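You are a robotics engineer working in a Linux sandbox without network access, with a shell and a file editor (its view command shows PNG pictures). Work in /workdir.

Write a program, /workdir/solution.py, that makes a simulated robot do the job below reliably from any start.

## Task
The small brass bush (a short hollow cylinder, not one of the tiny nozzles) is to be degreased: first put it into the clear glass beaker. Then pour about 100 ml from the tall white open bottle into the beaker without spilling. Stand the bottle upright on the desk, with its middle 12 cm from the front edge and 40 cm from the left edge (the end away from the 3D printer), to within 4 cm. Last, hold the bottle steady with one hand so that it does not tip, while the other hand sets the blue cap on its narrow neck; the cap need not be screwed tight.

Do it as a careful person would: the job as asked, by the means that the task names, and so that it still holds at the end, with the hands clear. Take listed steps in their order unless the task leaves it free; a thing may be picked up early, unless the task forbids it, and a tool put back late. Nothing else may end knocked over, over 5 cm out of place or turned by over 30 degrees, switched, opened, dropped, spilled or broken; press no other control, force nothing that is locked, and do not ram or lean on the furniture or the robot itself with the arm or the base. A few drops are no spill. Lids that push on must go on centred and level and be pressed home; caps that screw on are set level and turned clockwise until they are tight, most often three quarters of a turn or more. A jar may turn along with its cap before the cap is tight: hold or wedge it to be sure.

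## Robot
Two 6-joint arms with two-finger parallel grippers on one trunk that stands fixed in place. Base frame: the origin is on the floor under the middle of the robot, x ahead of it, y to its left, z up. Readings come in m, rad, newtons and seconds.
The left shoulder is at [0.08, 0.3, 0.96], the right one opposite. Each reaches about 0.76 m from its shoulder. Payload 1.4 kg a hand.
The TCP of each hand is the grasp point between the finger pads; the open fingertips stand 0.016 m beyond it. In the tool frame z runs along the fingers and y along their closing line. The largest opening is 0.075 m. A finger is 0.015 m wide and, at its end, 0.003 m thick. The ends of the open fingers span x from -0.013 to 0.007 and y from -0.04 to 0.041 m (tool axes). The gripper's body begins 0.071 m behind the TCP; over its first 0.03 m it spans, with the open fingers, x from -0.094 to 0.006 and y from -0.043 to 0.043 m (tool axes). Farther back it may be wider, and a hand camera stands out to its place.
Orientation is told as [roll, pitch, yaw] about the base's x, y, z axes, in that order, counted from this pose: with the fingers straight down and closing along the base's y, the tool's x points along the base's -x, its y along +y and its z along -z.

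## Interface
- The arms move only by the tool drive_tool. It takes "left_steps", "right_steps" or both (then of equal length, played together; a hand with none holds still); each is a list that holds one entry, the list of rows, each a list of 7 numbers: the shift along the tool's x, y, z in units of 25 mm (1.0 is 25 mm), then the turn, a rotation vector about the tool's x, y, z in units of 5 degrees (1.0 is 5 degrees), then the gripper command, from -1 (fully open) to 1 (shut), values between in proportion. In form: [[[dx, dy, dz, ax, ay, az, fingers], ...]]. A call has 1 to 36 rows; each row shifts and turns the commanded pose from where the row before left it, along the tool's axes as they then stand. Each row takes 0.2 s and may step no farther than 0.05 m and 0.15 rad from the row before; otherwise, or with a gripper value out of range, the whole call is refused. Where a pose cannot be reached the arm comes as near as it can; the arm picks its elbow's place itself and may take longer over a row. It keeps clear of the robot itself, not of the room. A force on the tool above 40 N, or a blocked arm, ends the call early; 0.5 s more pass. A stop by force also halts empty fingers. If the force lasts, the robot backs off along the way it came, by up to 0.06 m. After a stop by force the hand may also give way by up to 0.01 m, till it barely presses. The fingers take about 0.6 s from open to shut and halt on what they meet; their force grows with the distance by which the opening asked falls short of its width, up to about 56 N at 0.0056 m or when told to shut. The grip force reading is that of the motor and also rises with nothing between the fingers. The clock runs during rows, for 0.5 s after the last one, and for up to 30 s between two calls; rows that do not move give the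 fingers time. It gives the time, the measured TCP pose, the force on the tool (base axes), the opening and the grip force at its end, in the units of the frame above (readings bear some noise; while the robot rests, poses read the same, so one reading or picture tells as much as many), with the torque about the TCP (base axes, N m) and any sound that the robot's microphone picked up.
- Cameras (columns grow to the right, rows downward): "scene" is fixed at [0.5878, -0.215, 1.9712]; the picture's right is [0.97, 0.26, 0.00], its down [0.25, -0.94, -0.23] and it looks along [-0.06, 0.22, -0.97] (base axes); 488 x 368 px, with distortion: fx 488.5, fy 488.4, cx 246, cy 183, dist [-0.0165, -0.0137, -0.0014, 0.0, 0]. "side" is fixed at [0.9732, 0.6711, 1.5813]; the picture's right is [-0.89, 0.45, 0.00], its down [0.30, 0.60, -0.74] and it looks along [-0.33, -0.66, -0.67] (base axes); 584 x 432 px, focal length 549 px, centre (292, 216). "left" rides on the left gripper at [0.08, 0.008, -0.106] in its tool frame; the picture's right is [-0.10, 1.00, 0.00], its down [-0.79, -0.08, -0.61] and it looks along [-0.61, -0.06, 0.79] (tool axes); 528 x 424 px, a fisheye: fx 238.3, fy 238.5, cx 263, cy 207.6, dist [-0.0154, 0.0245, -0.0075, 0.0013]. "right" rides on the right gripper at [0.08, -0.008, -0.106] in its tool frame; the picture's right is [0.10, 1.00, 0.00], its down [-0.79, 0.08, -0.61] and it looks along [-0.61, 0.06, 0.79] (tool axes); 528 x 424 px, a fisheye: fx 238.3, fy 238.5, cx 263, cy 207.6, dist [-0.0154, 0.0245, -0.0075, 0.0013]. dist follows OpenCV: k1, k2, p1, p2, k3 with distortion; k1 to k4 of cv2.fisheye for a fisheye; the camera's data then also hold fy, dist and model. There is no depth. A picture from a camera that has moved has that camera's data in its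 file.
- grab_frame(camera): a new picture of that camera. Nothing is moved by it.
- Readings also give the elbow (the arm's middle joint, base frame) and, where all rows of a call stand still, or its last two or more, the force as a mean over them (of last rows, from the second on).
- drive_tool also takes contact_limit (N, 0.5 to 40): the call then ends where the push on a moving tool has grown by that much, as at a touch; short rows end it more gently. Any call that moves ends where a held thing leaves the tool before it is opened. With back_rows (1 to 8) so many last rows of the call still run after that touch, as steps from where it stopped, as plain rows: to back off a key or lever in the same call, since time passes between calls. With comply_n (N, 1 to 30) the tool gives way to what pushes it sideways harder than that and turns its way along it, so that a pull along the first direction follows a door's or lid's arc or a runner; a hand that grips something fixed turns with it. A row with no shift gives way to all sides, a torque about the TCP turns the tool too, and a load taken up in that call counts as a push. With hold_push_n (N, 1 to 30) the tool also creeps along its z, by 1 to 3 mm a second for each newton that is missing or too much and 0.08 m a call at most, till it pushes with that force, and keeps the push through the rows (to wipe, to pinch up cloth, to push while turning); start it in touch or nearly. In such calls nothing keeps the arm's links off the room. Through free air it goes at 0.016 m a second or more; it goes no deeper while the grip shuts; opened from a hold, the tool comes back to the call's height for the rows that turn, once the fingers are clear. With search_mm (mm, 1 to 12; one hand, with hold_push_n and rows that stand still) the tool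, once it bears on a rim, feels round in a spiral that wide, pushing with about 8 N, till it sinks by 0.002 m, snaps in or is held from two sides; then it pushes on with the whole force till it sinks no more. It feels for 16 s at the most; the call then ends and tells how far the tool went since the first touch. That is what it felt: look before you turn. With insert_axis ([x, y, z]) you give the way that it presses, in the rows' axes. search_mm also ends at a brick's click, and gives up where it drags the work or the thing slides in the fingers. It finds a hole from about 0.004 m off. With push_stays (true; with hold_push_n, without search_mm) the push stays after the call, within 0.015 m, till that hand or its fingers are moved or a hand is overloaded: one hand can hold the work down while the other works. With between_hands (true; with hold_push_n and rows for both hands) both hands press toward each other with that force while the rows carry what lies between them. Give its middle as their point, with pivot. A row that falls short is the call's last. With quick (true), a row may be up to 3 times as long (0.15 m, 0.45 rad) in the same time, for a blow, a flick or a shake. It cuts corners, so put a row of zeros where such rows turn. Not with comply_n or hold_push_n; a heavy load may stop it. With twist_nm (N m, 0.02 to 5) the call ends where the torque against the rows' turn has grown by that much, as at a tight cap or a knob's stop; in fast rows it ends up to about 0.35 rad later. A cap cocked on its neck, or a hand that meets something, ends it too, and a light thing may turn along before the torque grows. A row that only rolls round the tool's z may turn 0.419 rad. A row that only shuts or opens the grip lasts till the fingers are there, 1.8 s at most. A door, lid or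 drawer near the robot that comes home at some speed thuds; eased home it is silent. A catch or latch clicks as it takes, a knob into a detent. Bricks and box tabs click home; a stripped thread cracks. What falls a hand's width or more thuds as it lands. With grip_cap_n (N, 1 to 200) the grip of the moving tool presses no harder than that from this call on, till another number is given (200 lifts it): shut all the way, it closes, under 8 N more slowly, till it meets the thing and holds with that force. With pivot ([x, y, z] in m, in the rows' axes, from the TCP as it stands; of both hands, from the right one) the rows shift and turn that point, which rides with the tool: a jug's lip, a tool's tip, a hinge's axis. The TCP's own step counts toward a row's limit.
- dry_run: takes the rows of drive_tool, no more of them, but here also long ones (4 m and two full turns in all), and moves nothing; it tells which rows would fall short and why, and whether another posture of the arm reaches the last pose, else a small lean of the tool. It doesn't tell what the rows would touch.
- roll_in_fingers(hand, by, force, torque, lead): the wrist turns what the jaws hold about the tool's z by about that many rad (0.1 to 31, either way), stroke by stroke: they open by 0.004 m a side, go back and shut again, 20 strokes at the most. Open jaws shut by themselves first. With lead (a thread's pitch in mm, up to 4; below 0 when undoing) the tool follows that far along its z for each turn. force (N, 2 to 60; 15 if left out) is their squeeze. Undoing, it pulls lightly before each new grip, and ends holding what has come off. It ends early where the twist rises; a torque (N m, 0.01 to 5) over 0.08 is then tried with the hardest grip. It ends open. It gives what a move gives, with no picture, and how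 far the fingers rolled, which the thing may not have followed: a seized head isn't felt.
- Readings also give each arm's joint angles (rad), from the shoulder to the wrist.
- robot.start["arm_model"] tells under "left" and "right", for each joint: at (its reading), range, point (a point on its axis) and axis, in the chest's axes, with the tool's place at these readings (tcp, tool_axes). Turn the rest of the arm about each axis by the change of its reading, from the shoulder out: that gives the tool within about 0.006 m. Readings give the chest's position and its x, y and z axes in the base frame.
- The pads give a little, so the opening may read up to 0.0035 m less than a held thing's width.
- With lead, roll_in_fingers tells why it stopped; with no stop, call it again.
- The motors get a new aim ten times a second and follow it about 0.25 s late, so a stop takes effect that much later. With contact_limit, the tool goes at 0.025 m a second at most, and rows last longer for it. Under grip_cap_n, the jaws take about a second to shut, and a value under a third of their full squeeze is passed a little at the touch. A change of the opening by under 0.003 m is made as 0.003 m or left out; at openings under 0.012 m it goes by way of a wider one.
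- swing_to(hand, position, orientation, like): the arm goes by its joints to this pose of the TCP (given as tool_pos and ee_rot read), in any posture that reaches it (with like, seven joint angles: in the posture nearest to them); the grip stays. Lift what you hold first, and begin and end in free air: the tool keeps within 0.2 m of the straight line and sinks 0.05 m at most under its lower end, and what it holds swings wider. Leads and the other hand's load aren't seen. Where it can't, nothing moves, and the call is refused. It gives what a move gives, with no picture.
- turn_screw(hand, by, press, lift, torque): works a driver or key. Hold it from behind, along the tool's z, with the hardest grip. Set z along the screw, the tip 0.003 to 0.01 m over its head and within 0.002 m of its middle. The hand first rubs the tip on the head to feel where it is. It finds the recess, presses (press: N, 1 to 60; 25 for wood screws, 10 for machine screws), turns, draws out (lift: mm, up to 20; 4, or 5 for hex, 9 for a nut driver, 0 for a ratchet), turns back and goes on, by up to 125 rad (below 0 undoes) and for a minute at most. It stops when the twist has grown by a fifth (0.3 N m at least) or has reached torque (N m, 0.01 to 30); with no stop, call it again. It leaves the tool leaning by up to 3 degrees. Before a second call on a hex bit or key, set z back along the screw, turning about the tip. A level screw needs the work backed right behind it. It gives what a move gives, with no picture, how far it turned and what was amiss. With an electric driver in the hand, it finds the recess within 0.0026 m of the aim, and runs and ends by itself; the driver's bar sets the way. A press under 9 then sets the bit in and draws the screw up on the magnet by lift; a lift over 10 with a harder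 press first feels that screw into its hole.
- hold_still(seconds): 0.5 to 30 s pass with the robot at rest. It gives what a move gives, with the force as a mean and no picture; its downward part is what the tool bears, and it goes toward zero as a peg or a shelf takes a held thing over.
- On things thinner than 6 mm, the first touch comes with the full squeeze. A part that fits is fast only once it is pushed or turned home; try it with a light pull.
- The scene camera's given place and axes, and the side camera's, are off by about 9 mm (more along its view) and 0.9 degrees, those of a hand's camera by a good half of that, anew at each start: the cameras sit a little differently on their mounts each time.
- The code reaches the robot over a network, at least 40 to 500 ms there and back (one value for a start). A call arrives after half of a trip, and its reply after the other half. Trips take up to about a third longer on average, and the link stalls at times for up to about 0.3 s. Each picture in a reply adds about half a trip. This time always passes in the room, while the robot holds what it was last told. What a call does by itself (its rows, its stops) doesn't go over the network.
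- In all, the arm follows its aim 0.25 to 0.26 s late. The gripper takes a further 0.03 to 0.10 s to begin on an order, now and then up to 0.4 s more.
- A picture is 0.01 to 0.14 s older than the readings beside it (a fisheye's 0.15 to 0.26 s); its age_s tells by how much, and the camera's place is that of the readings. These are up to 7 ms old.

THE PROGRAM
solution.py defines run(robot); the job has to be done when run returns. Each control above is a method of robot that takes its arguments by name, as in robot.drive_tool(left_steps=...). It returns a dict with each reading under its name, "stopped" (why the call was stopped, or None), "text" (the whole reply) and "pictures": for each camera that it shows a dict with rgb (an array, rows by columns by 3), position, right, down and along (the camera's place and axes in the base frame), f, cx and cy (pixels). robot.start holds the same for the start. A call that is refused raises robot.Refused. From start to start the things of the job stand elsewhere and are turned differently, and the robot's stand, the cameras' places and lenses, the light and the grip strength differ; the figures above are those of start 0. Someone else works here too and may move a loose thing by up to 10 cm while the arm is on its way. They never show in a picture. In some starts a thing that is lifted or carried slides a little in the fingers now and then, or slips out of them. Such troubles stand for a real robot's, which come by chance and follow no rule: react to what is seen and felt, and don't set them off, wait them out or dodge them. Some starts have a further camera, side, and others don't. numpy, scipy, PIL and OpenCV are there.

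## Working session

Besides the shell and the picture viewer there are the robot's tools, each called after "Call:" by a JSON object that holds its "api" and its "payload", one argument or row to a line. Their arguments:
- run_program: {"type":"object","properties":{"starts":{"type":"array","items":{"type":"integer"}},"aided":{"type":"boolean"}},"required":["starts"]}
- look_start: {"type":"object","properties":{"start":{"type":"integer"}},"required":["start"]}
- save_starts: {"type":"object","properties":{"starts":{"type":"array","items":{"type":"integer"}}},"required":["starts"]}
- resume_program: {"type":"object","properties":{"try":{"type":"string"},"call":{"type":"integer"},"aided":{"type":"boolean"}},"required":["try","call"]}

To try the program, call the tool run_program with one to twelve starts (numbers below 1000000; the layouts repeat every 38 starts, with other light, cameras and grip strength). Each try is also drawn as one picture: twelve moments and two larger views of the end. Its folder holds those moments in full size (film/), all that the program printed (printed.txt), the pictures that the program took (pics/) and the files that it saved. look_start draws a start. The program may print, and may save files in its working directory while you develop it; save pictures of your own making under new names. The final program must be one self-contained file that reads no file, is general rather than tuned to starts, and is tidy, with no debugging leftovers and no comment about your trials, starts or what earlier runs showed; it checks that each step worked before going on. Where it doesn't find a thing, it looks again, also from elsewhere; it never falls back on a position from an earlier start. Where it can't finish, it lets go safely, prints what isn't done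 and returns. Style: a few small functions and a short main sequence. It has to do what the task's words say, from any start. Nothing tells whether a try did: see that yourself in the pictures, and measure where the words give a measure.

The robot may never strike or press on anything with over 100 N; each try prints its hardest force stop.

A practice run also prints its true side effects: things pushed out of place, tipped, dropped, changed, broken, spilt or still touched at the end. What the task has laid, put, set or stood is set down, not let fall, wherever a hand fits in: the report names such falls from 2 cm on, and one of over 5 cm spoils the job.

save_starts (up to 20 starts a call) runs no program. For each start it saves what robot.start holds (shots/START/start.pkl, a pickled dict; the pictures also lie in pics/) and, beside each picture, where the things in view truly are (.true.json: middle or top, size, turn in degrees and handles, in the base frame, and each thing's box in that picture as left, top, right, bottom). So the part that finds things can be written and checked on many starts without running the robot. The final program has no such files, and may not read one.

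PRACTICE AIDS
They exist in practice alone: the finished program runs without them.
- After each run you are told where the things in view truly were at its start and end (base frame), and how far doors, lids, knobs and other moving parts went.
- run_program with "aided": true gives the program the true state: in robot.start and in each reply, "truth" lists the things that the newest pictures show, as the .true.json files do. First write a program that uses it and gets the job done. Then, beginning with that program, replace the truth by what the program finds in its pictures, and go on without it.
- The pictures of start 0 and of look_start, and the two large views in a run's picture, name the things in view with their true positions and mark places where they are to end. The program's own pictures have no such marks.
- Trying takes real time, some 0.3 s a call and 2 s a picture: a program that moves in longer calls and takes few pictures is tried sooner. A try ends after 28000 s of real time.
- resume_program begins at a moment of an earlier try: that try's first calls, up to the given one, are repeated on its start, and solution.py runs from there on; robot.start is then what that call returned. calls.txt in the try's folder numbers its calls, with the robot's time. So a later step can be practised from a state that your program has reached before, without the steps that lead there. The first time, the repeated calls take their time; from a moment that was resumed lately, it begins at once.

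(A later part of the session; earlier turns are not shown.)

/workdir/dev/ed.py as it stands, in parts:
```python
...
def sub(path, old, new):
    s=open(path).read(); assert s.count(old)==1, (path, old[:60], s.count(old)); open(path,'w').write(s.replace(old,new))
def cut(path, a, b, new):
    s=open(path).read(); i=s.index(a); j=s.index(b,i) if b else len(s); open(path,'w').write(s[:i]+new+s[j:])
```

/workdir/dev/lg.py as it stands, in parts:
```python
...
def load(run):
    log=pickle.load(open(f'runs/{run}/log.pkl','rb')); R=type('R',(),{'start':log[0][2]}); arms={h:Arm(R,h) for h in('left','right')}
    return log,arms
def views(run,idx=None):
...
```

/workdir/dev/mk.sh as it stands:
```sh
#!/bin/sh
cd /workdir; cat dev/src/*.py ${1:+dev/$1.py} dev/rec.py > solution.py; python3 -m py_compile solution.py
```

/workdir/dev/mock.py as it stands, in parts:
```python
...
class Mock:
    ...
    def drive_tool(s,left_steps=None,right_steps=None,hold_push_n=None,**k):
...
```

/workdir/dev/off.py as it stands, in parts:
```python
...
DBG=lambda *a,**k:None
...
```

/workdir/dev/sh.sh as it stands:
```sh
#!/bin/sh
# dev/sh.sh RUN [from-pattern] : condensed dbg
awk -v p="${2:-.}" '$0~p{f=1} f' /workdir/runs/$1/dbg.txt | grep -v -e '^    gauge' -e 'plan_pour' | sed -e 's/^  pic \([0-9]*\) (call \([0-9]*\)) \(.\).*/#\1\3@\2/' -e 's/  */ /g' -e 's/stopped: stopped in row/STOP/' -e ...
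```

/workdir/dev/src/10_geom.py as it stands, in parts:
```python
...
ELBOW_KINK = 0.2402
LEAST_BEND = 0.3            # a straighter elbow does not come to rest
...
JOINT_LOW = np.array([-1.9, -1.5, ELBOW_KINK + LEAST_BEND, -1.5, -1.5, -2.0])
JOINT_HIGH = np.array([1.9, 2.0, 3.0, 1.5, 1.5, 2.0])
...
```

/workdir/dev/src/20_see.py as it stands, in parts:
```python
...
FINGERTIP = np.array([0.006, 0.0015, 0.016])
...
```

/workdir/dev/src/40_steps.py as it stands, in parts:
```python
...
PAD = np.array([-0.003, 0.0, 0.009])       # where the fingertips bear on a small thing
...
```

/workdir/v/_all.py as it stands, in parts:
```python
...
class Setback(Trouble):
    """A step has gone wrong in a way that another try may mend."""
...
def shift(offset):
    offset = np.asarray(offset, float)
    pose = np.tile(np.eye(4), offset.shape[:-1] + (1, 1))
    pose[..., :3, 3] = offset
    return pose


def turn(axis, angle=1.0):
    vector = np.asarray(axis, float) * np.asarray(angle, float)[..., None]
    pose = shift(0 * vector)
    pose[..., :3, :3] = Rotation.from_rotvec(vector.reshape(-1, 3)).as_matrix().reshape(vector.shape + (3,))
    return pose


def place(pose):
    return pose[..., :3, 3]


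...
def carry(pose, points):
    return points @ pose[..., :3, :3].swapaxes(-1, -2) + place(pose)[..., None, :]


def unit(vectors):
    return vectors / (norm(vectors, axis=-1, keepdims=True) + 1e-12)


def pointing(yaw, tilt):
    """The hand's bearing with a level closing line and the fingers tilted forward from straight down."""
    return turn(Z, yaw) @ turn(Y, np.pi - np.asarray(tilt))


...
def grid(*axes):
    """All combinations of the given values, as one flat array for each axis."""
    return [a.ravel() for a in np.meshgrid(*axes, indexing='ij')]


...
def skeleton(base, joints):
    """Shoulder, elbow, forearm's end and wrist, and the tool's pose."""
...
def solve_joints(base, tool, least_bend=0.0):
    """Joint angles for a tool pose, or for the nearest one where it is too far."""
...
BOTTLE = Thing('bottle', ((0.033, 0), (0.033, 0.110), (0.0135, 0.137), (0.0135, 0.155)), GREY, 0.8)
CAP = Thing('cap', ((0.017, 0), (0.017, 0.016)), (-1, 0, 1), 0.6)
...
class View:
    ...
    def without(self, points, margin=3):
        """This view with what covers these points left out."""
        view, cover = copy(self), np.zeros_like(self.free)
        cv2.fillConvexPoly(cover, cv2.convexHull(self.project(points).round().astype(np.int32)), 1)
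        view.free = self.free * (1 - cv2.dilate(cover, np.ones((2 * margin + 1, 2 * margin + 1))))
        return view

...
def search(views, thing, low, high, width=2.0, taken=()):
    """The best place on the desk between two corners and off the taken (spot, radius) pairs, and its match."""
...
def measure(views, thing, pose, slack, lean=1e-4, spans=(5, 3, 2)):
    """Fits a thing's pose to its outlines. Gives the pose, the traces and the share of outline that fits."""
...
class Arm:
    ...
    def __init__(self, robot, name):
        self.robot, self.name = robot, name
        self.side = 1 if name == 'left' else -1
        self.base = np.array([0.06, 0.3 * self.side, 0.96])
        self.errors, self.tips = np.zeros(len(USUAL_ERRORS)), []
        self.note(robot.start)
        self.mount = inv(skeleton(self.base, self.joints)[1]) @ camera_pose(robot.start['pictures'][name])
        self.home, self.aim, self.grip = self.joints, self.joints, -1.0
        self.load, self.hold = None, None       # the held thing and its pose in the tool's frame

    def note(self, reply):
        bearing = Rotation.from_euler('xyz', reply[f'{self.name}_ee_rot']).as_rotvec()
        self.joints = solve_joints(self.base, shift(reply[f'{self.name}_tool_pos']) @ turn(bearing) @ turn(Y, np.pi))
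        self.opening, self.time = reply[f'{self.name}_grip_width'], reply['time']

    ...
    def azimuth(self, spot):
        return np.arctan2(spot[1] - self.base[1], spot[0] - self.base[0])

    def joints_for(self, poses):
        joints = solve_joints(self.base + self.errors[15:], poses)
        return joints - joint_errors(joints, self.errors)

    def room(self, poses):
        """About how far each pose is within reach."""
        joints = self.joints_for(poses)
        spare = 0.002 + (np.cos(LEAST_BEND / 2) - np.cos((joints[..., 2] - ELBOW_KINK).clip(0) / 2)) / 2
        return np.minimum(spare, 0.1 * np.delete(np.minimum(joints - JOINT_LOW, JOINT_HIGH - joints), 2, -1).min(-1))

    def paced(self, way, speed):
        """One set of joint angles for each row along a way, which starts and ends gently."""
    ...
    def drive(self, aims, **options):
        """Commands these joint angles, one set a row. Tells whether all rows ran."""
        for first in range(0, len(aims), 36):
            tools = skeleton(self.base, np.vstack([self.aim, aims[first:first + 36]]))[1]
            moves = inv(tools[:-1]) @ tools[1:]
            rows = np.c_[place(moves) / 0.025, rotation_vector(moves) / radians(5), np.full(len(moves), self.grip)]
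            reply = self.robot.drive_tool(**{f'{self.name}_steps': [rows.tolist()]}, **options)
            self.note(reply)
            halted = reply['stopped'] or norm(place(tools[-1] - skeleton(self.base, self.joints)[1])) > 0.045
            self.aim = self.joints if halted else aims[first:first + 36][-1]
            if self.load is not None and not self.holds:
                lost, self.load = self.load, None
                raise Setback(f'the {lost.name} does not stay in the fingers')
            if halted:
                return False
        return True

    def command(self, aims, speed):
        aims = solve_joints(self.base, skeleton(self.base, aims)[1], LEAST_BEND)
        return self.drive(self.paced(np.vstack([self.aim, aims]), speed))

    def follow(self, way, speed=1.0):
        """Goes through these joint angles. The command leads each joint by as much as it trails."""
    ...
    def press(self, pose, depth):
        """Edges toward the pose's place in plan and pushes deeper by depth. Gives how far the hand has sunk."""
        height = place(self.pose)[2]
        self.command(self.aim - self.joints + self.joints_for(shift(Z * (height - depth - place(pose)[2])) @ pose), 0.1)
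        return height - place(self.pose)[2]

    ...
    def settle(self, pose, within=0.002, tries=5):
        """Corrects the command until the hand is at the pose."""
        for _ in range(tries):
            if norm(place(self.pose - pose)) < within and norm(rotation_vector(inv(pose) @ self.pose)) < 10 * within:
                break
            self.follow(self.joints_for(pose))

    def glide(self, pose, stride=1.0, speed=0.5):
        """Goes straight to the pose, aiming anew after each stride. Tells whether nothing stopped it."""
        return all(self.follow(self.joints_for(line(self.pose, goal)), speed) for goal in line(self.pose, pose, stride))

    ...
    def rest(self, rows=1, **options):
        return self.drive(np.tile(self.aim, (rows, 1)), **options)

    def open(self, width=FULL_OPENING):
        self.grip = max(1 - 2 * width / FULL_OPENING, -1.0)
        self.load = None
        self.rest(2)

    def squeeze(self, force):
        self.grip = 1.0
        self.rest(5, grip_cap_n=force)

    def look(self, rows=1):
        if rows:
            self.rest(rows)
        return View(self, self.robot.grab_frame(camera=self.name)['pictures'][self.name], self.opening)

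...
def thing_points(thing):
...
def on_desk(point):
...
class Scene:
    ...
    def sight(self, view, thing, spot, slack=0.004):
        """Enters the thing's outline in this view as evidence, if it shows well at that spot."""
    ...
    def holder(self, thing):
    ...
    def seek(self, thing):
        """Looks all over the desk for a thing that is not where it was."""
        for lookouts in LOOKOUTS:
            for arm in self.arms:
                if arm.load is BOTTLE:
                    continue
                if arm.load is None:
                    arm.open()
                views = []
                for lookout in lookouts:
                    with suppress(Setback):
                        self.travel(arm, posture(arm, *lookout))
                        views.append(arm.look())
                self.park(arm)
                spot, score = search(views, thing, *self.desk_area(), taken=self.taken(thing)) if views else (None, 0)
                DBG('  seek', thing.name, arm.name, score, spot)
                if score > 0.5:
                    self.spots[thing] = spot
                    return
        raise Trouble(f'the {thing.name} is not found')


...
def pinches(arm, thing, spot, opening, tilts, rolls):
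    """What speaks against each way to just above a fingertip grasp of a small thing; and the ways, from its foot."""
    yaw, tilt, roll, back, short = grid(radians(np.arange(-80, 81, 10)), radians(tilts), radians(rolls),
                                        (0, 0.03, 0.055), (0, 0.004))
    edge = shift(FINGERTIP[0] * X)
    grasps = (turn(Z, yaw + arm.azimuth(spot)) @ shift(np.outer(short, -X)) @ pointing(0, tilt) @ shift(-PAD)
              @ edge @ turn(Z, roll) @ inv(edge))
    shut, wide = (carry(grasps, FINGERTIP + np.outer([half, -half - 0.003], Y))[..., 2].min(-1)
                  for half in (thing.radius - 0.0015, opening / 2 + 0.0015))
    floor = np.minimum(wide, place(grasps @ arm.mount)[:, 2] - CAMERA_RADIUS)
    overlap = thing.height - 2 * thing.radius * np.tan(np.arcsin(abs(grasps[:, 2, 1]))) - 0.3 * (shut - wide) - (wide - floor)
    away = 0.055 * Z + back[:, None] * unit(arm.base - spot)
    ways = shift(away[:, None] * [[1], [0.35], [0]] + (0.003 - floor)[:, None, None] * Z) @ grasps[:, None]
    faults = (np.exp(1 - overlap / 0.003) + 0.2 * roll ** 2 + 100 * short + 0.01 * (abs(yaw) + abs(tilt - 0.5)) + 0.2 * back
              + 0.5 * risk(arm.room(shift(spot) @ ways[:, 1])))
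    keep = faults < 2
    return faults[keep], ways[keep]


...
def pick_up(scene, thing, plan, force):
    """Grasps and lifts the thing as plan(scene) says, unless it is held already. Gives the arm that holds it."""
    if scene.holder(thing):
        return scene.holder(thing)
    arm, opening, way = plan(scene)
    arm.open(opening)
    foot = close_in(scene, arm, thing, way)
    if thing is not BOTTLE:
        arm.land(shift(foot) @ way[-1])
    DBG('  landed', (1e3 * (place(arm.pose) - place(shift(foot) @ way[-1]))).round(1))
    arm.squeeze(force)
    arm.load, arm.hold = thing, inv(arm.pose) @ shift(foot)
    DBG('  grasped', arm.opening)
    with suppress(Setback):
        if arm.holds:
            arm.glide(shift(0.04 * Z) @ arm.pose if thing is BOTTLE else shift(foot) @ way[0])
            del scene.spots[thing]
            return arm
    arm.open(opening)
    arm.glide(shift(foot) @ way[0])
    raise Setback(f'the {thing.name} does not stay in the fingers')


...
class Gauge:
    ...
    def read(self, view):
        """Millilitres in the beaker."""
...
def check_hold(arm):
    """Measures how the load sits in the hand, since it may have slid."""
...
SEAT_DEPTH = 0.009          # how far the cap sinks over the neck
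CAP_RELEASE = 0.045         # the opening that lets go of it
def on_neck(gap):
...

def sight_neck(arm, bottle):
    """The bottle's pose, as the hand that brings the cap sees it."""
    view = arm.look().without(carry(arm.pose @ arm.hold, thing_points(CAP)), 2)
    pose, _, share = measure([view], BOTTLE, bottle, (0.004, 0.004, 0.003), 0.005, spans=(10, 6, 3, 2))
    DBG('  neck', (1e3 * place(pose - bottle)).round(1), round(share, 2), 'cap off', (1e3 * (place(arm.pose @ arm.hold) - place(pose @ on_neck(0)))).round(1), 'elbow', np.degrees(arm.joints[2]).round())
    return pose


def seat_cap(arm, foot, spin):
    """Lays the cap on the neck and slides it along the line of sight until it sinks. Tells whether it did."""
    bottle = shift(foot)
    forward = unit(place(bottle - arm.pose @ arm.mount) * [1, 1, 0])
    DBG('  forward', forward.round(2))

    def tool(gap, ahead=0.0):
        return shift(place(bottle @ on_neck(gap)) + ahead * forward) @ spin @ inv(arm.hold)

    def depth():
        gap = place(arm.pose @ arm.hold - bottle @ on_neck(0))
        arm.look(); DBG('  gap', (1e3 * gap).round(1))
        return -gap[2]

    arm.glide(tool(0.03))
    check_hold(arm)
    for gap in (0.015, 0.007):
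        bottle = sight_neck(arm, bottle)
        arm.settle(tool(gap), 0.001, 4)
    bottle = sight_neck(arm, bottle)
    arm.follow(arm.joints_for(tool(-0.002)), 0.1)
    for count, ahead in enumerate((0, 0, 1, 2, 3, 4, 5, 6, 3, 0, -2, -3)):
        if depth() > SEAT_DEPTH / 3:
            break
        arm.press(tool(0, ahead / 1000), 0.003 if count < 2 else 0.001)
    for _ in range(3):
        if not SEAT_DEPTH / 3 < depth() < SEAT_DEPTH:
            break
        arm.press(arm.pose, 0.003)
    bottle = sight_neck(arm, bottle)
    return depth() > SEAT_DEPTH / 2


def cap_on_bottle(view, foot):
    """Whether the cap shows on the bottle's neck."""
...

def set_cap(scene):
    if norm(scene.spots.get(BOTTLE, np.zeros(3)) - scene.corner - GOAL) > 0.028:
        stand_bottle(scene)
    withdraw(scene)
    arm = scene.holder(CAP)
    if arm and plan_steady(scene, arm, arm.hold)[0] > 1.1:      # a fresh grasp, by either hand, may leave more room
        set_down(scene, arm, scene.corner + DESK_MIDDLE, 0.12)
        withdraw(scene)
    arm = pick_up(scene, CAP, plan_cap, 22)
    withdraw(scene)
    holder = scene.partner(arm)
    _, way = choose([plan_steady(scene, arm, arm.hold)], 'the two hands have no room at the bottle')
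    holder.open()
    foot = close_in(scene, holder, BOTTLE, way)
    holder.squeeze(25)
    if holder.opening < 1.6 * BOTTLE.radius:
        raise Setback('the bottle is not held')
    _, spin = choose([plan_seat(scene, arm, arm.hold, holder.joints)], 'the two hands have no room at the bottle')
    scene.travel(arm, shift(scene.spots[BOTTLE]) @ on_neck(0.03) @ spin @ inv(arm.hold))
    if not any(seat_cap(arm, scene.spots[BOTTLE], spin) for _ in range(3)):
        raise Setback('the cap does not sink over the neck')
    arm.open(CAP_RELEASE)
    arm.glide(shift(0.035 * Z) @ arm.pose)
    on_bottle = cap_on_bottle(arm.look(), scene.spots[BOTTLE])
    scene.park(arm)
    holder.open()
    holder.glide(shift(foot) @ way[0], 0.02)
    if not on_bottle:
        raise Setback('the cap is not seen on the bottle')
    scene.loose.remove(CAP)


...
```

```bash
cd /workdir; python3 - <<'E'
import pickle
log=pickle.load(open('runs/018_start68/log.pkl','rb')); print(log[0][2]['arm_model']['left']['range'])
E
python3 dev/cs.py 018_start45:3 | sed 's/ #[0-9]*//g' | cut -c1-520; for s in 48 63 92 40; do python3 dev/cs.py 018_start$s | tail -1| sed 's/ #[0-9]*//g' | cut -c1-400; done; sh dev/sh.sh 018_start45 | grep -B4 -A3 STOP | cut -c1-140;  python3 dev/lg.py 018_start45 calls 193 197
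```

```text
[[-2.58309, 3.01942], [-1.53589, 2.05949], [0.0, 0.0], [0.03491, 3.05433], [-1.53589, 1.53589], [0.03491, 3.10669], [-2.05949, 2.05949]]
018_start45
  plan_steady 0.4 (array([66, 80]), np.float64(0.091))
  plan_cap 0.03 left tilt 48.0
  plan_steady 0.43 (array([66, 80]), np.float64(0.091))
  plan_steady 0.43 (array([66, 80]), np.float64(0.091))
    hd-120 T(4 0 18)t1 hold[5.9 -1.1 0.5].39 T(4 0 18)t1 n(1 -1 19).62 T(4 1 14)t0 n(1 0 14).65 T(2 -1 0)t1 n(0 -2 1).64 T(2 0 0)t0 T(2 0 0)t0 T(3 1 0)t0 T(3 1 0)t0 T(4 1 0)t0 T(4 1 0)t0 T(6 2 0)t0 T(6 2 0)t0 T(7 2 0)t0 T(8 1 0)t0 T(8 1 0)t0 T(8 1 0)t2 T(3 -3 0)t0 T(3 -3 0)t0 n(1 -3 0).63 T(3 -3 0)t0
    hd-119 T(4 3 18)t2 hold[0.2 -0 -0.6].36 T(4 3 18)t2 n(0 2 19).64 T(5 -2 10)t1 n(2 -2 11).69 T(3 -1 6)t1 n(0 -1 6).63 T(3 1 0)t1 T(3 1 0)t1 T(3 1 0)t1 T(2 0 0)t1 T(2 0 0)t1 T(2 1 0)t1 T(4 2 0)t1 T(5 3 0)t1 T(6 2 0)t1 T(6 2 0)t1 T(6 2 0)t1 T(6 1 0)t2 T(1 -3 0)t1 T(1 -3 0)t1 n(-1 -2 0).64 T(1 -3 0)t1
  plan_steady 0.57 (array([66, 80]), np.float64(0.091))
  plan_steady 0.57 (array([66, 80]), np.float64(0.091))
    hd-119 T(5 2 24)t1 hold[-0 0.2 -0.6].41 T(5 2 24)t1 n(1 1 24).63 T(4 0 14)t1 n(1 0 14).66 T(3 1 4)t1 n(0 1 6).6 T(4 0 0)t1 T(4 0 0)t1 T(4 0 0)t1 T(4 0 0)t1 T(4 0 0)t1 T(4 0 0)t1 T(4 0 0)t1 T(5 1 0)t1 T(5 1 0)t1 T(6 -1 0)t1 T(7 -1 0)t1 T(7 -1 0)t2 T(6 -1 0)t1 T(6 -1 0)t1 n(3 0 1).61 T(6 -1 0)t1
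  plan_steady 0.58 (array([66, 80]), np.float64(0.091))
  plan_steady 0.58 (array([66, 80]), np.float64(0.091))
  plan_steady 0.62 (array([66, 80]), np.float64(0.091))
  plan_steady 0.62 (array([66, 80]), np.float64(0.091))
    hd-109 T(5 3 16)t9 hold[-0.9 -0.1 1.1].38 T(5 3 16)t9 n(4 2 18).69 T(2 1 12)t6 n(2 -1 13).67 T(-1 1 6)t6 n(-1 0 6).62 T(-1 2 0)t6 T(0 0 -6)t6 T(0 0 -6)t6 T(0 0 -8)t6 T(0 0 -8)t6 T(0 0 -8)t6 n(1 -1 -8).59 T(0 0 -8)t6 cap_on_bottle [-0.6 4.5 3.9] 0.76
    hd95 T(-2 1 30)t0 hold[0.8 2.1 -0.1].34 T(-2 1 30)t0 n(0 0 28).69 T(0 1 18)t1 n(2 1 16).68 T(-3 1 6)t0 n(0 1 5).63 T(-2 1 2)t0 T(-1 0 0)t1 T(-1 0 0)t1 T(-2 0 2)t1 T(-1 -1 2)t1 T(-1 -2 0)t1 T(-1 -2 0)t1 T(2 0 0)t1 T(2 1 0)t1 T(2 1 -2)t1 T(2 1 -2)t1 T(2 1 -2)t1 T(1 1 -6)t0 T(0 0 -10)t0 n(3 0 -10).63 T(0 0 -10)t0 cap_on_bottle [-0.3 -0.7 1.2] 0.85
    hd77 T(0 -5 30)t1 hold[-0.5 -1 0.2].25 T(0 -5 30)t1 n(2 -7 30).6 T(-2 2 14)t1 n(1 0 14).68 T(-2 2 8)t1 n(1 2 7).63 T(-1 1 0)t1 T(-1 1 -2)t1 T(-1 1 -4)t1 T(-1 1 -4)t1 T(-1 1 -6)t1 T(0 0 -10)t1 T(0 0 -10)t0 n(2 0 -10).57 T(0 0 -10)t0 cap_on_bottle [-2.6 -1.4 1.7] 0.78
    hd87 T(6 -7 28)t2 hold[0.3 -0.2 0.6].27 T(6 -7 28)t2 n(6 -7 29).65 T(0 0 16)t3 n(0 0 15).71 T(0 1 8)t3 n(1 1 8).68 T(-1 0 0)t3 T(-1 1 -6)t3 T(-1 1 -6)t3 T(-1 0 -8)t3 T(1 2 -10)t2/1 T(1 2 -10)t2/1 n(1 1 -9).6 T(1 2 -10)t2/1 cap_on_bottle [-3.8 -5.3 0.7] 0.85
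    hd-114 T(4 -3 26)t8 hold[1.2 -1.1 -0.1].25 T(4 -3 26)t8 n(1 -3 27).62 T(3 -1 14)t6 n(2 -1 14).63 T(3 -2 4)t6 n(0 -2 6).63 T(2 0 0)t6 T(2 1 -4)t6 T(2 1 -4)t6 T(2 1 -6)t6 T(1 0 -8)t6 T(1 0 -8)t5 n(0 0 -8).59 T(1 0 -8)t5 cap_on_bottle [4.7 -0.6 1.8] 0.89
 at [-0.6 -0.2 -0.5]
 land [0.4 0.6 -0.8] elbow 137.0
 land [-0.4 -0.3 -1.4]
 landed [-0.4 -0.3 -1.4]
 [call 195 STOP 1 (left hand):  40 N 
 grasped 0.0379
 aside -0.16 0.38 0.38 0.04 [-12 -7 162 -37 4 5]
 corner [0.25 0.249 0.75] [0.251 0.25 0.75]
193 l t324.1 n2 d [  3.5   0.6   2.9] p [318.1 -26.5 768.5] q [-50  30 137 -36  10   7] f [-3  4  7] w55.1 
194 l t325.3 n2 d [  3.0  -0.6   2.8] p [317.3 -27.3 767.9] q [-50  30 137 -37  10   7] f [-4  7 12] w55.1 
195 l t327.3 n5 d [  0.0   0.0  -0.0] p [318.5 -28.9 768.7] q [-50  31 137 -37  11   7] f [0 0 0] w37.9 STOP
196 l t329.9 n8 d [-47.6   0.0 -38.1] p [318.2 -26.3 822.8] q [-50  18 135 -23   9   7] f [ 3 -2 -2] w32.2 
197 l t333.0 n11 d [-106.2  -0.9 -90.7] p [317.9 -25.9 960.7] q [-50   1 118  12   9   8] f [ 0  1 -3] w32.2 
```

```bash
cd /workdir; cat > /tmp/e.py <<'E'
import sys; sys.path.insert(0,'dev')
from ed import *
sub(A,"""        joints = self.joints_for(poses)
        spare = 0.002 + (np.cos(LEAST_BEND / 2) - np.cos((joints[..., 2] - ELBOW_KINK).clip(0) / 2)) / 2
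        return np.minimum(spare, 0.1 * np.delete(np.minimum(joints - JOINT_LOW, JOINT_HIGH - joints), 2, -1).min(-1))
""","""        joints = self.joints_for(poses)
        above = 0.1 * (joints - JOINT_LOW)
        above[..., 2] = 0.002 + (np.cos(LEAST_BEND / 2) - np.cos((joints[..., 2] - ELBOW_KINK).clip(0) / 2)) / 2
        return np.minimum(above, 0.1 * (JOINT_HIGH - joints)).min(-1)
""")
sub(A,"""            halted = reply['stopped'] or norm(place(tools[-1] - skeleton(self.base, self.joints)[1])) > 0.045
            self.aim = self.joints if halted else aims[first:first + 36][-1]
""","""            astray = 'out of reach' in reply['text'] or norm(place(tools[-1] - skeleton(self.base, self.joints)[1])) > 0.045
            halted = reply['stopped'] or astray
            self.aim = self.joints if halted else aims[first:first + 36][-1]
            if astray and not reply['stopped']:         # the rows are steps, so the commanded pose has to be known again
                with suppress(self.robot.Refused):
                    self.note(self.robot.swing_to(hand=self.name, position=reply[f'{self.name}_tool_pos'],
                                                  orientation=reply[f'{self.name}_ee_rot'], like=reply[f'{self.name}_joint angles']))
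""")
sub(A,"""        aims = solve_joints(self.base, skeleton(self.base, aims)[1], LEAST_BEND)
""","""        aims = solve_joints(self.base, skeleton(self.base, aims)[1], LEAST_BEND).clip(JOINT_LOW - 0.025, JOINT_HIGH + 0.025)
""")
sub(A,"""        self.rest(5, grip_cap_n=force)
""","""        if not self.rest(5, grip_cap_n=force):
            self.rest(5, grip_cap_n=force)
""")
sub(A,"""        self.load, self.hold = None, None       # the held thing and its pose in the tool's frame
""","""        self.load, self.hold = None, None       # the held thing and its pose in the tool's frame
        self.misses = 0                         # grasps in a row that came up empty
""")
sub(T,"""    yaw, tilt, roll, back, short = grid(radians(np.arange(-80, 81, 10)), radians(tilts), radians(rolls),
                                        (0, 0.03, 0.055), (0, 0.004))
    edge = shift(FINGERTIP[0] * X)
    grasps = (turn(Z, yaw + arm.azimuth(spot)) @ shift(np.outer(short, -X)) @ pointing(0, tilt) @ shift(-PAD)
""","""    yaw, tilt, roll, back, short = grid(radians(np.arange(-80, 81, 10)), radians(tilts), radians(rolls),
                                        (0, 0.03, 0.055), (0, 0.003, 0.007))
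    beyond = 0.005 * (roll != 0) + 0.003 * (arm.misses % 3) - short     # rolled fingers squeeze out what they barely reach
    edge = shift(FINGERTIP[0] * X)
    grasps = (turn(Z, yaw + arm.azimuth(spot)) @ shift(np.outer(beyond, X)) @ pointing(0, tilt) @ shift(-PAD)
""")
sub(T,"+ 100 * short +","+ 15000 * short ** 2 +")
sub(T,"""            del scene.spots[thing]
            return arm
    arm.open(opening)
""","""            del scene.spots[thing]
            arm.misses = 0
            return arm
    scene.spots[thing], arm.misses = on_desk(foot), arm.misses + 1
    arm.open(opening)
""")
E
python3 /tmp/e.py; cat dev/ed.py; cat > solution.py <<'E'
import numpy as np
def run(robot):
    r=robot.start
    def show(r): print(r['time'],r['left_tool_pos'],r['left_ee_rot'],r['left_joint angles'],r['stopped'])
    show(r)
    q=robot.swing_to(hand='left',position=r['left_tool_pos'],orientation=r['left_ee_rot'],like=r['left_joint angles']); show(q)
    print([l[:150] for l in q['text'].split('\n') if not l.startswith(('left_','right_','chest','time','truth'))][:3], q['left_grip_width'])
    show(robot.drive_tool(left_steps=[[[0,0,0,0,0,0,1]]*2]))
    for k in range(3): show(robot.drive_tool(left_steps=[[[0,0,.4,0,0,0,1]]*2]))
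E
```

```text
G,V,A,P,S,T,B,C,M=['/workdir/dev/src/'+f for f in ('10_geom.py','20_see.py','25_arm.py','28_plan.py','30_scene.py','40_steps.py','50_bottle.py','60_cap.py','70_main.py')]
def sub(path, old, new):
    s=open(path).read(); assert s.count(old)==1, (path, old[:60], s.count(old)); open(path,'w').write(s.replace(old,new))
def cut(path, a, b, new):
    s=open(path).read(); i=s.index(a); j=s.index(b,i) if b else len(s); open(path,'w').write(s[:i]+new+s[j:])
```

Call:
{"api": "resume_program", "payload": {
  "try": "018_start68",
  "call": 188,
  "aided": true
}}

```text
start 68: the program ran to its end; ended at 307 s after 5 calls; force stops 0; side effects: ipa is still touched; picture: runs/020_start68/film.png
truly, at the start (base frame, m): brass bush middle [0.753, 0.109, 0.758], turned -8.0 degrees; lab beaker middle [0.771, 0.014, 0.797], turned 57.0 degrees; alcohol bottle middle [0.451, -0.053, 0.827], turned -155.0 degrees; black desk top top [0.7, -0.03, 0.75], turned -90.0 degrees; alcohol bottle cap middle [0.593, 0.03, 0.758], turned -90.0 degrees; sticky note middle [0.462, -0.234, 0.754], its own corners [[0.421, -0.2, 0.753], [0.427, -0.275, 0.753], [0.502, -0.269, 0.754], [0.496, -0.194, 0.754]], 100% lying open; sticky note pad middle [0.461, -0.235, 0.751], turned -85.0 degrees; pennant key tag middle [0.558, 0.258, 0.753], turned -137.0 degrees; spray cap middle [0.456, -0.478, 0.764], turned -90.0 degrees; spray button middle [0.628, -0.34, 0.858], slid to -0.0 (shut 0.0, open 0.004); spray bottle middle [0.628, -0.34, 0.798], turned -142.0 degrees; rubber grommet middle [0.53, 0.473, 0.753], turned 0.0 degrees; pencil middle [0.627, -0.274, 0.754], turned -108.0 degrees; printed test tower middle [0.686, -0.288, 0.871], turned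 -82.0 degrees; pennant key tag middle [0.65, 0.237, 0.753], turned -142.0 degrees; head end stop middle [0.655, -0.481, 0.942], slid to -0.0 (shut 0.0, open 0.002)
truly, at the end (base frame, m): brass bush middle [0.758, 0.003, 0.762], turned -171.0 degrees; lab beaker middle [0.772, 0.013, 0.797], turned 57.0 degrees; alcohol bottle middle [0.37, 0.395, 0.934], turned -65.0 degrees; black desk top top [0.7, -0.03, 0.75], turned -90.0 degrees; alcohol bottle cap middle [0.593, 0.03, 0.758], turned -90.0 degrees; rubber grommet middle [0.53, 0.473, 0.753], turned 0.0 degrees; pennant key tag middle [0.558, 0.258, 0.753], turned -137.0 degrees; sticky note middle [0.462, -0.234, 0.754], its own corners [[0.421, -0.2, 0.753], [0.427, -0.275, 0.753], [0.502, -0.269, 0.754], [0.496, -0.194, 0.754]], 100% lying open; sticky note pad middle [0.461, -0.235, 0.751], turned -85.0 degrees; spray cap middle [0.456, -0.478, 0.764], turned -90.0 degrees; taped box flap middle [0.573, 0.687, 0.878], turned to 238.0 degrees (shut 0.0, open 255.0); pennant key tag middle [0.65, 0.237, 0.753], turned -142.0 degrees; spray button middle [0.628, -0.34, 0.858], slid to -0.0 (shut 0.0, open 0.004); wire bag middle [0.676, 0.622, 0.827], turned -90.0 degrees; right box flap middle [0.748, 0.523, 0.862], turned to 246.0 degrees (shut 0.0, open 255.0); print head lead middle [0.666, -0.459, 1.046]
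truly, parts that move: spray button slides from 0 (shut) to 4 (open) mm: -0 at the start, -0 to -0 on the way, -0 at the end; head end stop slides from 0 (shut) to 2 (open) mm: -0 at the start, -0 to -0 on the way, -0 at the end; print head slides from 0 (shut) to 170 (open) mm: 0 at the start, 0 to 0 on the way, 0 at the end; gantry end stop slides from 0 (shut) to 2 (open) mm: -0 at the start, -0 to -0 on the way, -0 at the end; right box flap turns from 0 (shut) to 255 (open) degrees: 246 at the start, 246 to 246 on the way, 246 at the end; taped box flap turns from 0 (shut) to 255 (open) degrees: 238 at the start, 238 to 238 on the way, 238 at the end
300.8 [0.3331, 0.3822, 0.9679] [0.15, -1.466, 0.157] [-0.267, -0.887, 0.0, 3.063, -0.503, 1.609, -0.012] None
301.7 [0.3309, 0.3812, 0.9602] [0.115, -1.433, 0.19] [-0.267, -0.887, 0.0, 3.063, -0.469, 1.611, -0.01] None
[] 0.0641
302.9 [0.3309, 0.3812, 0.9602] [0.115, -1.433, 0.19] [-0.267, -0.887, 0.0, 3.063, -0.469, 1.611, -0.01] None
304.1 [0.3446, 0.3856, 0.9475] [0.098, -1.4, 0.208] [-0.271, -0.677, 0.0, 3.051, -0.632, 1.606, -0.01] None
305.3 [0.3633, 0.3912, 0.9472] [0.098, -1.403, 0.206] [-0.272, -0.501, 0.0, 3.007, -0.77, 1.604, -0.01] None
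306.5 [0.383, 0.3971, 0.9458] [0.096, -1.405, 0.208] [-0.276, -0.344, 0.0, 2.95, -0.871, 1.599, -0.012] None
```

```bash
cd /workdir; cat > /tmp/e.py <<'E'
import sys; sys.path.insert(0,'dev')
from ed import *
cut(C,"def sight_neck","def set_cap",'''def sight_neck(arm, bottle):
    """The bottle's pose, as the hand that brings the cap sees it."""
    view = arm.look().without(carry(arm.pose @ arm.hold, thing_points(CAP)), 2)
    for _ in range(2):
        pose, _, share = measure([view], BOTTLE, bottle, (0.004, 0.004, 0.003), 0.005, spans=(10, 6, 3, 2))
        DBG('  neck', (1e3 * place(pose - bottle)).round(1), round(share, 2), 'cap off', (1e3 * (place(arm.pose @ arm.hold) - place(pose @ on_neck(0)))).round(1), 'elbow', np.degrees(arm.joints[2]).round())
        if share > 0.42:
            return pose
        bottle = shift(search([view], BOTTLE, place(bottle)[:2] - 0.025, place(bottle)[:2] + 0.025, 5)[0])
    raise Setback('the neck is not in plain sight')


def seat_cap(arm, foot, spin, start):
    """Lays the cap on the neck, start ahead of its middle, and slides it along the line of sight. Tells whether it sank."""
    bottle = shift(foot)
    forward = unit(place(bottle - arm.pose @ arm.mount) * [1, 1, 0])
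    DBG('  forward', forward.round(2))

    def tool(gap, ahead=start):
        return shift(place(bottle @ on_neck(gap)) + ahead * forward) @ spin @ inv(arm.hold)

    def depth():
        gap = place(arm.pose @ arm.hold - bottle @ on_neck(0))
        arm.look(); DBG('  gap', (1e3 * gap).round(1))
        return -gap[2]

    arm.glide(tool(0.03))
    check_hold(arm)
    for gap in (0.015, 0.007):
        bottle = sight_neck(arm, bottle)
        arm.settle(tool(gap), 0.001, 4)
    bottle = sight_neck(arm, bottle)
    arm.follow(arm.joints_for(tool(-0.002)), 0.1)
    for ahead in (0, 0, 0.001, 0.002, 0.003, 0.004, 0.005, 0.006):
        if depth() > SEAT_DEPTH / 3:
            break
        arm.press(tool(0, start + ahead), 0.001 if ahead else 0.003)
    for _ in range(3):
        if not SEAT_DEPTH / 3 < depth() < SEAT_DEPTH:
            break
        arm.press(arm.pose, 0.003)
    bottle = sight_neck(arm, bottle)
    return depth() > SEAT_DEPTH / 2


def cap_shows(view, cap):
    """Whether the cap shows at about this pose."""
    pose, _, share = measure([view], CAP, cap, 0.004, 0.02, spans=(12, 8, 5, 3, 2))
    DBG('  cap_shows', (1e3 * place(pose - cap)).round(1), round(share, 2))
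    return share > 0.3


''')
sub(C,"""    holder.squeeze(25)
    if holder""","""    holder.squeeze(25)
    scene.spots[BOTTLE] = on_desk(place(holder.pose @ inv(way[-1])))      # the hand may have shifted it
    if holder""")
sub(C,"spin) for _ in range(3)):","spin, start) for start in (0, -0.006, -0.003)):")
sub(C,"""    arm.open(CAP_RELEASE)
    arm.glide(shift(0.035 * Z) @ arm.pose)
    on_bottle = cap_on_bottle(arm.look(), scene.spots[BOTTLE])
""","""    cap = arm.pose @ arm.hold
    arm.open(CAP_RELEASE)
    arm.glide(shift(0.035 * Z) @ arm.pose)
    on_bottle = cap_shows(arm.look(), cap)
""")
E
python3 /tmp/e.py; cat > dev/t27.py <<'E'
# robustness of sight_neck's coarse search: perturb the start by up to 18 mm
from lg import *
import re
rng=np.random.default_rng(0)
for run in sys.argv[1:]:
    L=open(f'runs/{run}/dbg.txt').read().splitlines()
    idx=[int(re.search(r'pic (\d+)',L[i-1])[1]) for i,l in enumerate(L) if l.startswith('  neck')][:2]
    for v in views(run,idx):
        a=v.arm; a.hold=v.state['hold'][a.name=='right']; a.look=lambda: v; o=[]
        b=shift(v.state['spots']['bottle']); 
        try: ref=sight_neck(a,b)
        except Setback: print(run,v.i,'none'); continue
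        for k in range(8):
            d=.018*np.array([np.cos(k*np.pi/4),np.sin(k*np.pi/4),0])
            try: o.append(round(1e3*norm(place(sight_neck(a,shift(on_desk(place(ref)+d)))-ref)),1))
            except Setback: o.append(None)
        print(run,v.i,(1e3*place(ref-b)).round(1),o)
E
grep -n "DBG" dev/off.py | head -3; python3 dev/t27.py 018_start68 018_start45 018_start48 018_start63 018_start92 018_start40 | grep -v "^  neck" | sed 's/np.float64//g'
```

```text
6:DBG=lambda *a,**k:None
018_start68 52 [ 15.2 -12.5   1.3] [(0.0), (5.7), (1.2), (0.3), (0.1), (0.2), (1.7), (0.1)]
018_start68 53 [ 16.1 -14.1   1.7] [(0.1), (2.5), (0.9), (0.2), (0.0), (0.2), (1.6), (0.1)]
018_start45 51 [  1.1   4.7   3.7] [(0.1), (1.8), (0.1), (0.1), (0.1), (1.3), (1.1), (0.0)]
018_start45 52 [  0.3   4.2   3.8] [(0.7), (1.7), (0.5), (0.7), (0.7), (1.3), (1.1), (0.6)]
018_start48 49 [ -1.4  -0.1   1.0] [(0.1), (0.2), (1.8), (0.0), (0.0), (0.1), (1.6), (0.1)]
018_start48 50 [ -0.5  -1.9   1.0] [(0.2), (0.1), (1.2), (0.4), (0.3), (0.4), (1.3), (0.0)]
018_start63 48 [ -3.0   2.1   0.8] [(0.8), (2.0), (2.3), (0.8), (0.7), (0.7), (3.0), (0.7)]
018_start63 49 [ -3.9   1.3   1.6] [(0.4), (3.7), (4.1), (0.7), (0.6), (0.6), (1.5), (0.9)]
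018_start92 50 [ -4.4  -4.0   0.4] [(0.3), (0.0), (1.2), (0.0), (0.1), (0.0), (1.6), (0.0)]
018_start92 51 [ -4.4  -4.0   0.3] [(0.1), (0.1), (1.1), (0.5), (0.4), (0.4), (1.7), (0.0)]
018_start40 51 [  3.0   0.9   2.7] [(0.3), (1.8), (0.5), (0.3), (0.2), (1.9), (2.0), (0.2)]
018_start40 52 [  3.9   1.3   3.4] [(0.0), (1.5), (0.1), (0.1), (0.1), (1.0), (1.0), (0.0)]
```

```bash
cd /workdir; cat > /tmp/e.py <<'E'
import sys; sys.path.insert(0,'dev')
from ed import *
sub(C,"""    bottle = sight_neck(arm, bottle)
    return depth() > SEAT_DEPTH / 2""","""    with suppress(Setback):
        bottle = sight_neck(arm, bottle)
    return depth() > SEAT_DEPTH / 2""")
sub(C,"    if not on_bottle:","    if not (on_bottle or cap_shows(holder.look(), cap)):")
E
python3 /tmp/e.py; grep -n "def \|class " dev/mock.py; grep -n "'text'\|stopped" dev/mock.py | head
```

```text
4:class Mock:
6:    def __init__(s,n,events):
12:    def readings(s):
17:    def fire(s,kind,th):
22:    def drop(s,th):
31:    def drive_tool(s,left_steps=None,right_steps=None,hold_push_n=None,**k):
57:    def move(s,h):
70:    def flow(s,dt):
73:    def grab_frame(s,camera):
81:        def paint(pts,col,al=1):
13:        r=dict(time=s.t,stopped=None,text='')
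56:        return {**s.readings(),'stopped':stop}
```

```bash
cd /workdir; sh dev/mk.sh; (python3 dev/mock.py 9 miss:bush:1 2>&1 | tail -4) & (python3 dev/mock.py 30 2>&1 | tail -4); wait; grep -h -e plan_bush -e SETBACK -e TROUBLE runs/mock_start9/dbg.txt runs/mock_start30/dbg.txt
```

```text
  grip cap [-5.922 -3.701 10.53]
  grip bottle [-0.1337 -0.8037 95.01]
The job is done.
mock 30 calls 219 pics 66 cpu 54 | bush in True ml 93 goal off 7 seated True held [None, None]
  grip cap [-6.782 1.807 10.29]
  grip bottle [0.4416 -0.2477 102.2]
The job is done.
mock 9 calls 208 pics 66 cpu 56 | bush in True ml 89 goal off 4 seated True held [None, None]
  plan_bush 0.05 left 0.04 yaw,tilt,roll [-30 54 0] z 0.0209 elbow [44 45 45]
  plan_bush 0.97 left 0.03 yaw,tilt,roll [-15 60 30] z 0.0233 elbow [71 53 37]
```

Call:
{"api": "run_program", "payload": {
  "starts": [118,119,122,126,129,131,132,133,134,135,136,137],
  "aided": true
}}

```text
start 118: the program ran to its end; ended at 468 s after 273 calls; force stops 0; side effects: none; picture: runs/021_start118/film.png
truly, at the start (base frame, m): brass bush middle [0.703, 0.148, 0.758], turned -42.0 degrees; lab beaker middle [0.547, 0.126, 0.797], turned 79.0 degrees; alcohol bottle middle [0.526, -0.091, 0.827], turned -71.0 degrees; black desk top top [0.7, -0.08, 0.75], turned -90.0 degrees; alcohol bottle cap middle [0.47, 0.037, 0.758], turned -90.0 degrees; sticky note middle [0.462, -0.284, 0.754], its own corners [[0.421, -0.25, 0.753], [0.427, -0.325, 0.753], [0.502, -0.319, 0.754], [0.496, -0.244, 0.754]], 100% lying open; sticky note pad middle [0.461, -0.285, 0.751], turned -85.0 degrees; rubber grommet middle [0.53, 0.423, 0.753], turned 0.0 degrees; pennant key tag middle [0.558, 0.208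, 0.753], turned -137.0 degrees; spray button middle [0.628, -0.39, 0.858], slid to -0.0 (shut 0.0, open 0.004); spray bottle middle [0.628, -0.39, 0.798], turned -142.0 degrees; spray cap middle [0.456, -0.528, 0.764], turned -90.0 degrees; pencil middle [0.627, -0.324, 0.754], turned -108.0 degrees; printed test tower middle [0.686, -0.338, 0.871], turned -82.0 degrees; pennant key tag middle [0.65, 0.187, 0.753], turned -142.0 degrees; nozzle packet middle [0.668, -0.152, 0.757], turned -140.0 degrees
truly, at the end (base frame, m): brass bush middle [0.535, 0.139, 0.762], turned -21.0 degrees; lab beaker middle [0.547, 0.126, 0.797], turned 79.0 degrees; alcohol bottle middle [0.521, -0.098, 0.827], turned -49.0 degrees; black desk top top [0.7, -0.08, 0.75], turned -90.0 degrees; alcohol bottle cap middle [0.521, -0.098, 0.903], turned -136.0 degrees; sticky note middle [0.462, -0.284, 0.754], its own corners [[0.421, -0.25, 0.753], [0.427, -0.325, 0.753], [0.502, -0.319, 0.754], [0.496, -0.244, 0.754]], 100% lying open; sticky note pad middle [0.461, -0.285, 0.751], turned -85.0 degrees; spray cap middle [0.456, -0.528, 0.764], turned -90.0 degrees; rubber grommet middle [0.53, 0.423, 0.753], turned 0.0 degrees; spray button middle [0.628, -0.39, 0.858], slid to -0.0 (shut 0.0, open 0.004); pennant key tag middle [0.558, 0.208, 0.753], turned -137.0 degrees; spray bottle middle [0.628, -0.39, 0.798], turned -142.0 degrees; print head lead middle [0.666, -0.509, 1.046]
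truly, parts that move: spray button slides from 0 (shut) to 4 (open) mm: -0 at the start, -0 to -0 on the way, -0 at the end; head end stop slides from 0 (shut) to 2 (open) mm: -0 at the start, -0 to -0 on the way, -0 at the end; gantry end stop slides from 0 (shut) to 2 (open) mm: -0 at the start, -0 to -0 on the way, -0 at the end; print head slides from 0 (shut) to 170 (open) mm: 0 at the start, 0 to 0 on the way, 0 at the end; right box flap turns from 0 (shut) to 255 (open) degrees: 246 at the start, 246 to 246 on the way, 246 at the end; printer power switch turns from -12 (shut) to 12 (open) degrees: -12 at the start, -12 to -12 on the way, -12 at the end; printer gantry slides from 0 (shut) to 200 (open) mm: -0 at the start, -0 to -0 on the way, -0 at the end
Poured about 114 ml.
The job is done.

start 119: the program ran to its end; ended at 516 s after 304 calls; force stops 0; side effects: none; picture: runs/021_start119/film.png
truly, at the start (base frame, m): brass bush middle [0.657, -0.061, 0.758], turned -52.0 degrees; lab beaker middle [0.594, 0.023, 0.797], turned 162.0 degrees; alcohol bottle middle [0.548, -0.1, 0.827], turned 50.0 degrees; black desk top top [0.7, -0.08, 0.75], turned -90.0 degrees; alcohol bottle cap middle [0.47, -0.054, 0.758], turned -90.0 degrees; sticky note middle [0.462, -0.284, 0.754], its own corners [[0.421, -0.25, 0.753], [0.427, -0.325, 0.753], [0.502, -0.319, 0.754], [0.496, -0.244, 0.754]], 100% lying open; sticky note pad middle [0.461, -0.285, 0.751], turned -85.0 degrees; rubber grommet middle [0.53, 0.423, 0.753], turned 0.0 degrees; pennant key tag middle [0.558, 0.208, 0.753], turned -137.0 degrees; spray button middle [0.628, -0.39, 0.858], slid to -0.0 (shut 0.0, open 0.004); spray cap middle [0.456,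 -0.528, 0.764], turned -90.0 degrees; spray bottle middle [0.628, -0.39, 0.798], turned -142.0 degrees; pencil middle [0.627, -0.324, 0.754], turned -108.0 degrees; printed test tower middle [0.686, -0.338, 0.871], turned -82.0 degrees; pennant key tag middle [0.65, 0.187, 0.753], turned -142.0 degrees; nozzle packet middle [0.668, -0.152, 0.757], turned -140.0 degrees
truly, at the end (base frame, m): brass bush middle [0.599, 0.031, 0.762], turned -70.0 degrees; lab beaker middle [0.594, 0.023, 0.797], turned 162.0 degrees; alcohol bottle middle [0.456, 0.124, 0.827], turned 102.0 degrees; black desk top top [0.7, -0.08, 0.75], turned -90.0 degrees; alcohol bottle cap middle [0.47, -0.054, 0.758], turned -90.0 degrees; sticky note middle [0.462, -0.284, 0.754], its own corners [[0.421, -0.25, 0.753], [0.427, -0.325, 0.753], [0.502, -0.319, 0.754], [0.496, -0.244, 0.754]], 100% lying open; sticky note pad middle [0.461, -0.285, 0.751], turned -85.0 degrees; spray cap middle [0.456, -0.528, 0.764], turned -90.0 degrees; rubber grommet middle [0.53, 0.423, 0.753], turned 0.0 degrees; spray button middle [0.628, -0.39, 0.858], slid to -0.0 (shut 0.0, open 0.004); pennant key tag middle [0.558, 0.208, 0.753], turned -137.0 degrees; spray bottle middle [0.628, -0.39, 0.798], turned -142.0 degrees; print head lead middle [0.666, -0.509, 1.046]
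truly, parts that move: spray button slides from 0 (shut) to 4 (open) mm: -0 at the start, -0 to -0 on the way, -0 at the end; head end stop slides from 0 (shut) to 2 (open) mm: -0 at the start, -0 to -0 on the way, -0 at the end; gantry end stop slides from 0 (shut) to 2 (open) mm: -0 at the start, -0 to -0 on the way, -0 at the end; print head slides from 0 (shut) to 170 (open) mm: 0 at the start, 0 to 0 on the way, 0 at the end; right box flap turns from 0 (shut) to 255 (open) degrees: 246 at the start, 246 to 246 on the way, 246 at the end; printer power switch turns from -12 (shut) to 12 (open) degrees: -12 at the start, -12 to -12 on the way, -12 at the end
  [call 119 drive_tool stopped: stopped in row 11 (right hand): the held thing left the tool; the commanded pose is now the measured one]
Setback: the bottle does not stay in the fingers.
Setback: the beaker is not where it was.
Poured about 136 ml.
Stopped: the beaker does not hold the wanted amount. Not done: pour 100 ml into the beaker; stand the bottle at its place; set the cap on the bottle.

start 122: the program ran to its end; ended at 472 s after 303 calls; force stops 0; side effects: none; picture: runs/021_start122/film.png
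truly, at the start (base frame, m): brass bush middle [0.715, -0.087, 0.758], turned -162.0 degrees; lab beaker middle [0.475, -0.045, 0.797], turned 28.0 degrees; alcohol bottle middle [0.479, -0.252, 0.827], turned -172.0 degrees; black desk top top [0.65, -0.13, 0.75], turned -90.0 degrees; alcohol bottle cap middle [0.42, -0.131, 0.758], turned -90.0 degrees; sticky note middle [0.412, -0.334, 0.754], its own corners [[0.371, -0.3, 0.753], [0.377, -0.375, 0.753], [0.452, -0.369, 0.754], [0.446, -0.294, 0.754]], 100% lying open; sticky note pad middle [0.411, -0.335, 0.751], turned -85.0 degrees; rubber grommet middle [0.48, 0.373, 0.753], turned 0.0 degrees; pennant key tag middle [0.508, 0.158, 0.753], turned -137.0 degrees; spray button middle [0.578, -0.44, 0.858], slid to -0.0 (shut 0.0, open 0.004); pencil middle [0.577, -0.374, 0.754], turned -108.0 degrees; spray bottle middle [0.578, -0.44, 0.798], turned -142.0 degrees; printed test tower middle [0.636, -0.388, 0.871], turned -82.0 degrees; nozzle packet middle [0.618, -0.202, 0.757], turned -140.0 degrees; pennant key tag middle [0.6, 0.137, 0.753], turned -142.0 degrees; spray cap middle [0.406, -0.578, 0.764], turned -90.0 degrees
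truly, at the end (base frame, m): brass bush middle [0.466, -0.059, 0.762], turned -169.0 degrees; lab beaker middle [0.475, -0.045, 0.797], turned 28.0 degrees; alcohol bottle middle [0.469, -0.144, 0.827], turned -102.0 degrees; black desk top top [0.65, -0.13, 0.75], turned -90.0 degrees; alcohol bottle cap middle [0.469, -0.144, 0.903], turned 168.0 degrees; sticky note middle [0.412, -0.334, 0.754], its own corners [[0.371, -0.3, 0.753], [0.377, -0.375, 0.753], [0.452, -0.369, 0.754], [0.446, -0.294, 0.754]], 100% lying open; sticky note pad middle [0.411, -0.335, 0.751], turned -85.0 degrees; rubber grommet middle [0.48, 0.373, 0.753], turned 0.0 degrees; spray button middle [0.578, -0.44, 0.858], slid to -0.0 (shut 0.0, open 0.004); spray cap middle [0.406, -0.578, 0.764], turned -90.0 degrees; taped box flap middle [0.523, 0.587, 0.878], turned to 238.0 degrees (shut 0.0, open 255.0); pennant key tag middle [0.508, 0.158, 0.753], turned -137.0 degrees; spray bottle middle [0.578, -0.44, 0.798], turned -142.0 degrees; printed test tower middle [0.636, -0.388, 0.871], turned -82.0 degrees; pencil middle [0.577, -0.374, 0.754], turned -108.0 degrees; print head lead middle [0.616, -0.559, 1.046]
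truly, parts that move: spray button slides from 0 (shut) to 4 (open) mm: -0 at the start, -0 to -0 on the way, -0 at the end; gantry end stop slides from 0 (shut) to 2 (open) mm: -0 at the start, -0 to -0 on the way, -0 at the end; head end stop slides from 0 (shut) to 2 (open) mm: -0 at the start, -0 to -0 on the way, -0 at the end; taped box flap turns from 0 (shut) to 255 (open) degrees: 238 at the start, 238 to 238 on the way, 238 at the end; right box flap turns from 0 (shut) to 255 (open) degrees: 246 at the start, 246 to 246 on the way, 246 at the end; print head slides from 0 (shut) to 170 (open) mm: 0 at the start, 0 to 0 on the way, 0 at the end
Setback: the beaker is not where it was.
Poured about 104 ml.
The job is done.

start 126: the program ran to its end; ended at 467 s after 313 calls; force stops 0; side effects: none; picture: runs/021_start126/film.png
truly, at the start (base frame, m): brass bush middle [0.7, 0.169, 0.758], turned 106.0 degrees; lab beaker middle [0.646, 0.036, 0.797], turned 45.0 degrees; alcohol bottle middle [0.505, -0.141, 0.827], turned 77.0 degrees; black desk top top [0.7, -0.03, 0.75], turned -90.0 degrees; alcohol bottle cap middle [0.536, 0.03, 0.758], turned -90.0 degrees; sticky note middle [0.462, -0.234, 0.754], its own corners [[0.421, -0.2, 0.753], [0.427, -0.275, 0.753], [0.502, -0.269, 0.754], [0.496, -0.194, 0.754]], 100% lying open; sticky note pad middle [0.461, -0.235, 0.751], turned -85.0 degrees; pennant key tag middle [0.558, 0.258, 0.753], turned -137.0 degrees; spray cap middle [0.456, -0.478, 0.764], turned -90.0 degrees; spray button middle [0.628, -0.34, 0.858], slid to -0.0 (shut 0.0, open 0.004); spray bottle middle [0.628, -0.34, 0.798], turned -142.0 degrees; rubber grommet middle [0.53, 0.473, 0.753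], turned 0.0 degrees; pencil middle [0.627, -0.274, 0.754], turned -108.0 degrees; printed test tower middle [0.686, -0.288, 0.871], turned -82.0 degrees; pennant key tag middle [0.65, 0.237, 0.753], turned -142.0 degrees; head end stop middle [0.655, -0.481, 0.942], slid to -0.0 (shut 0.0, open 0.002)
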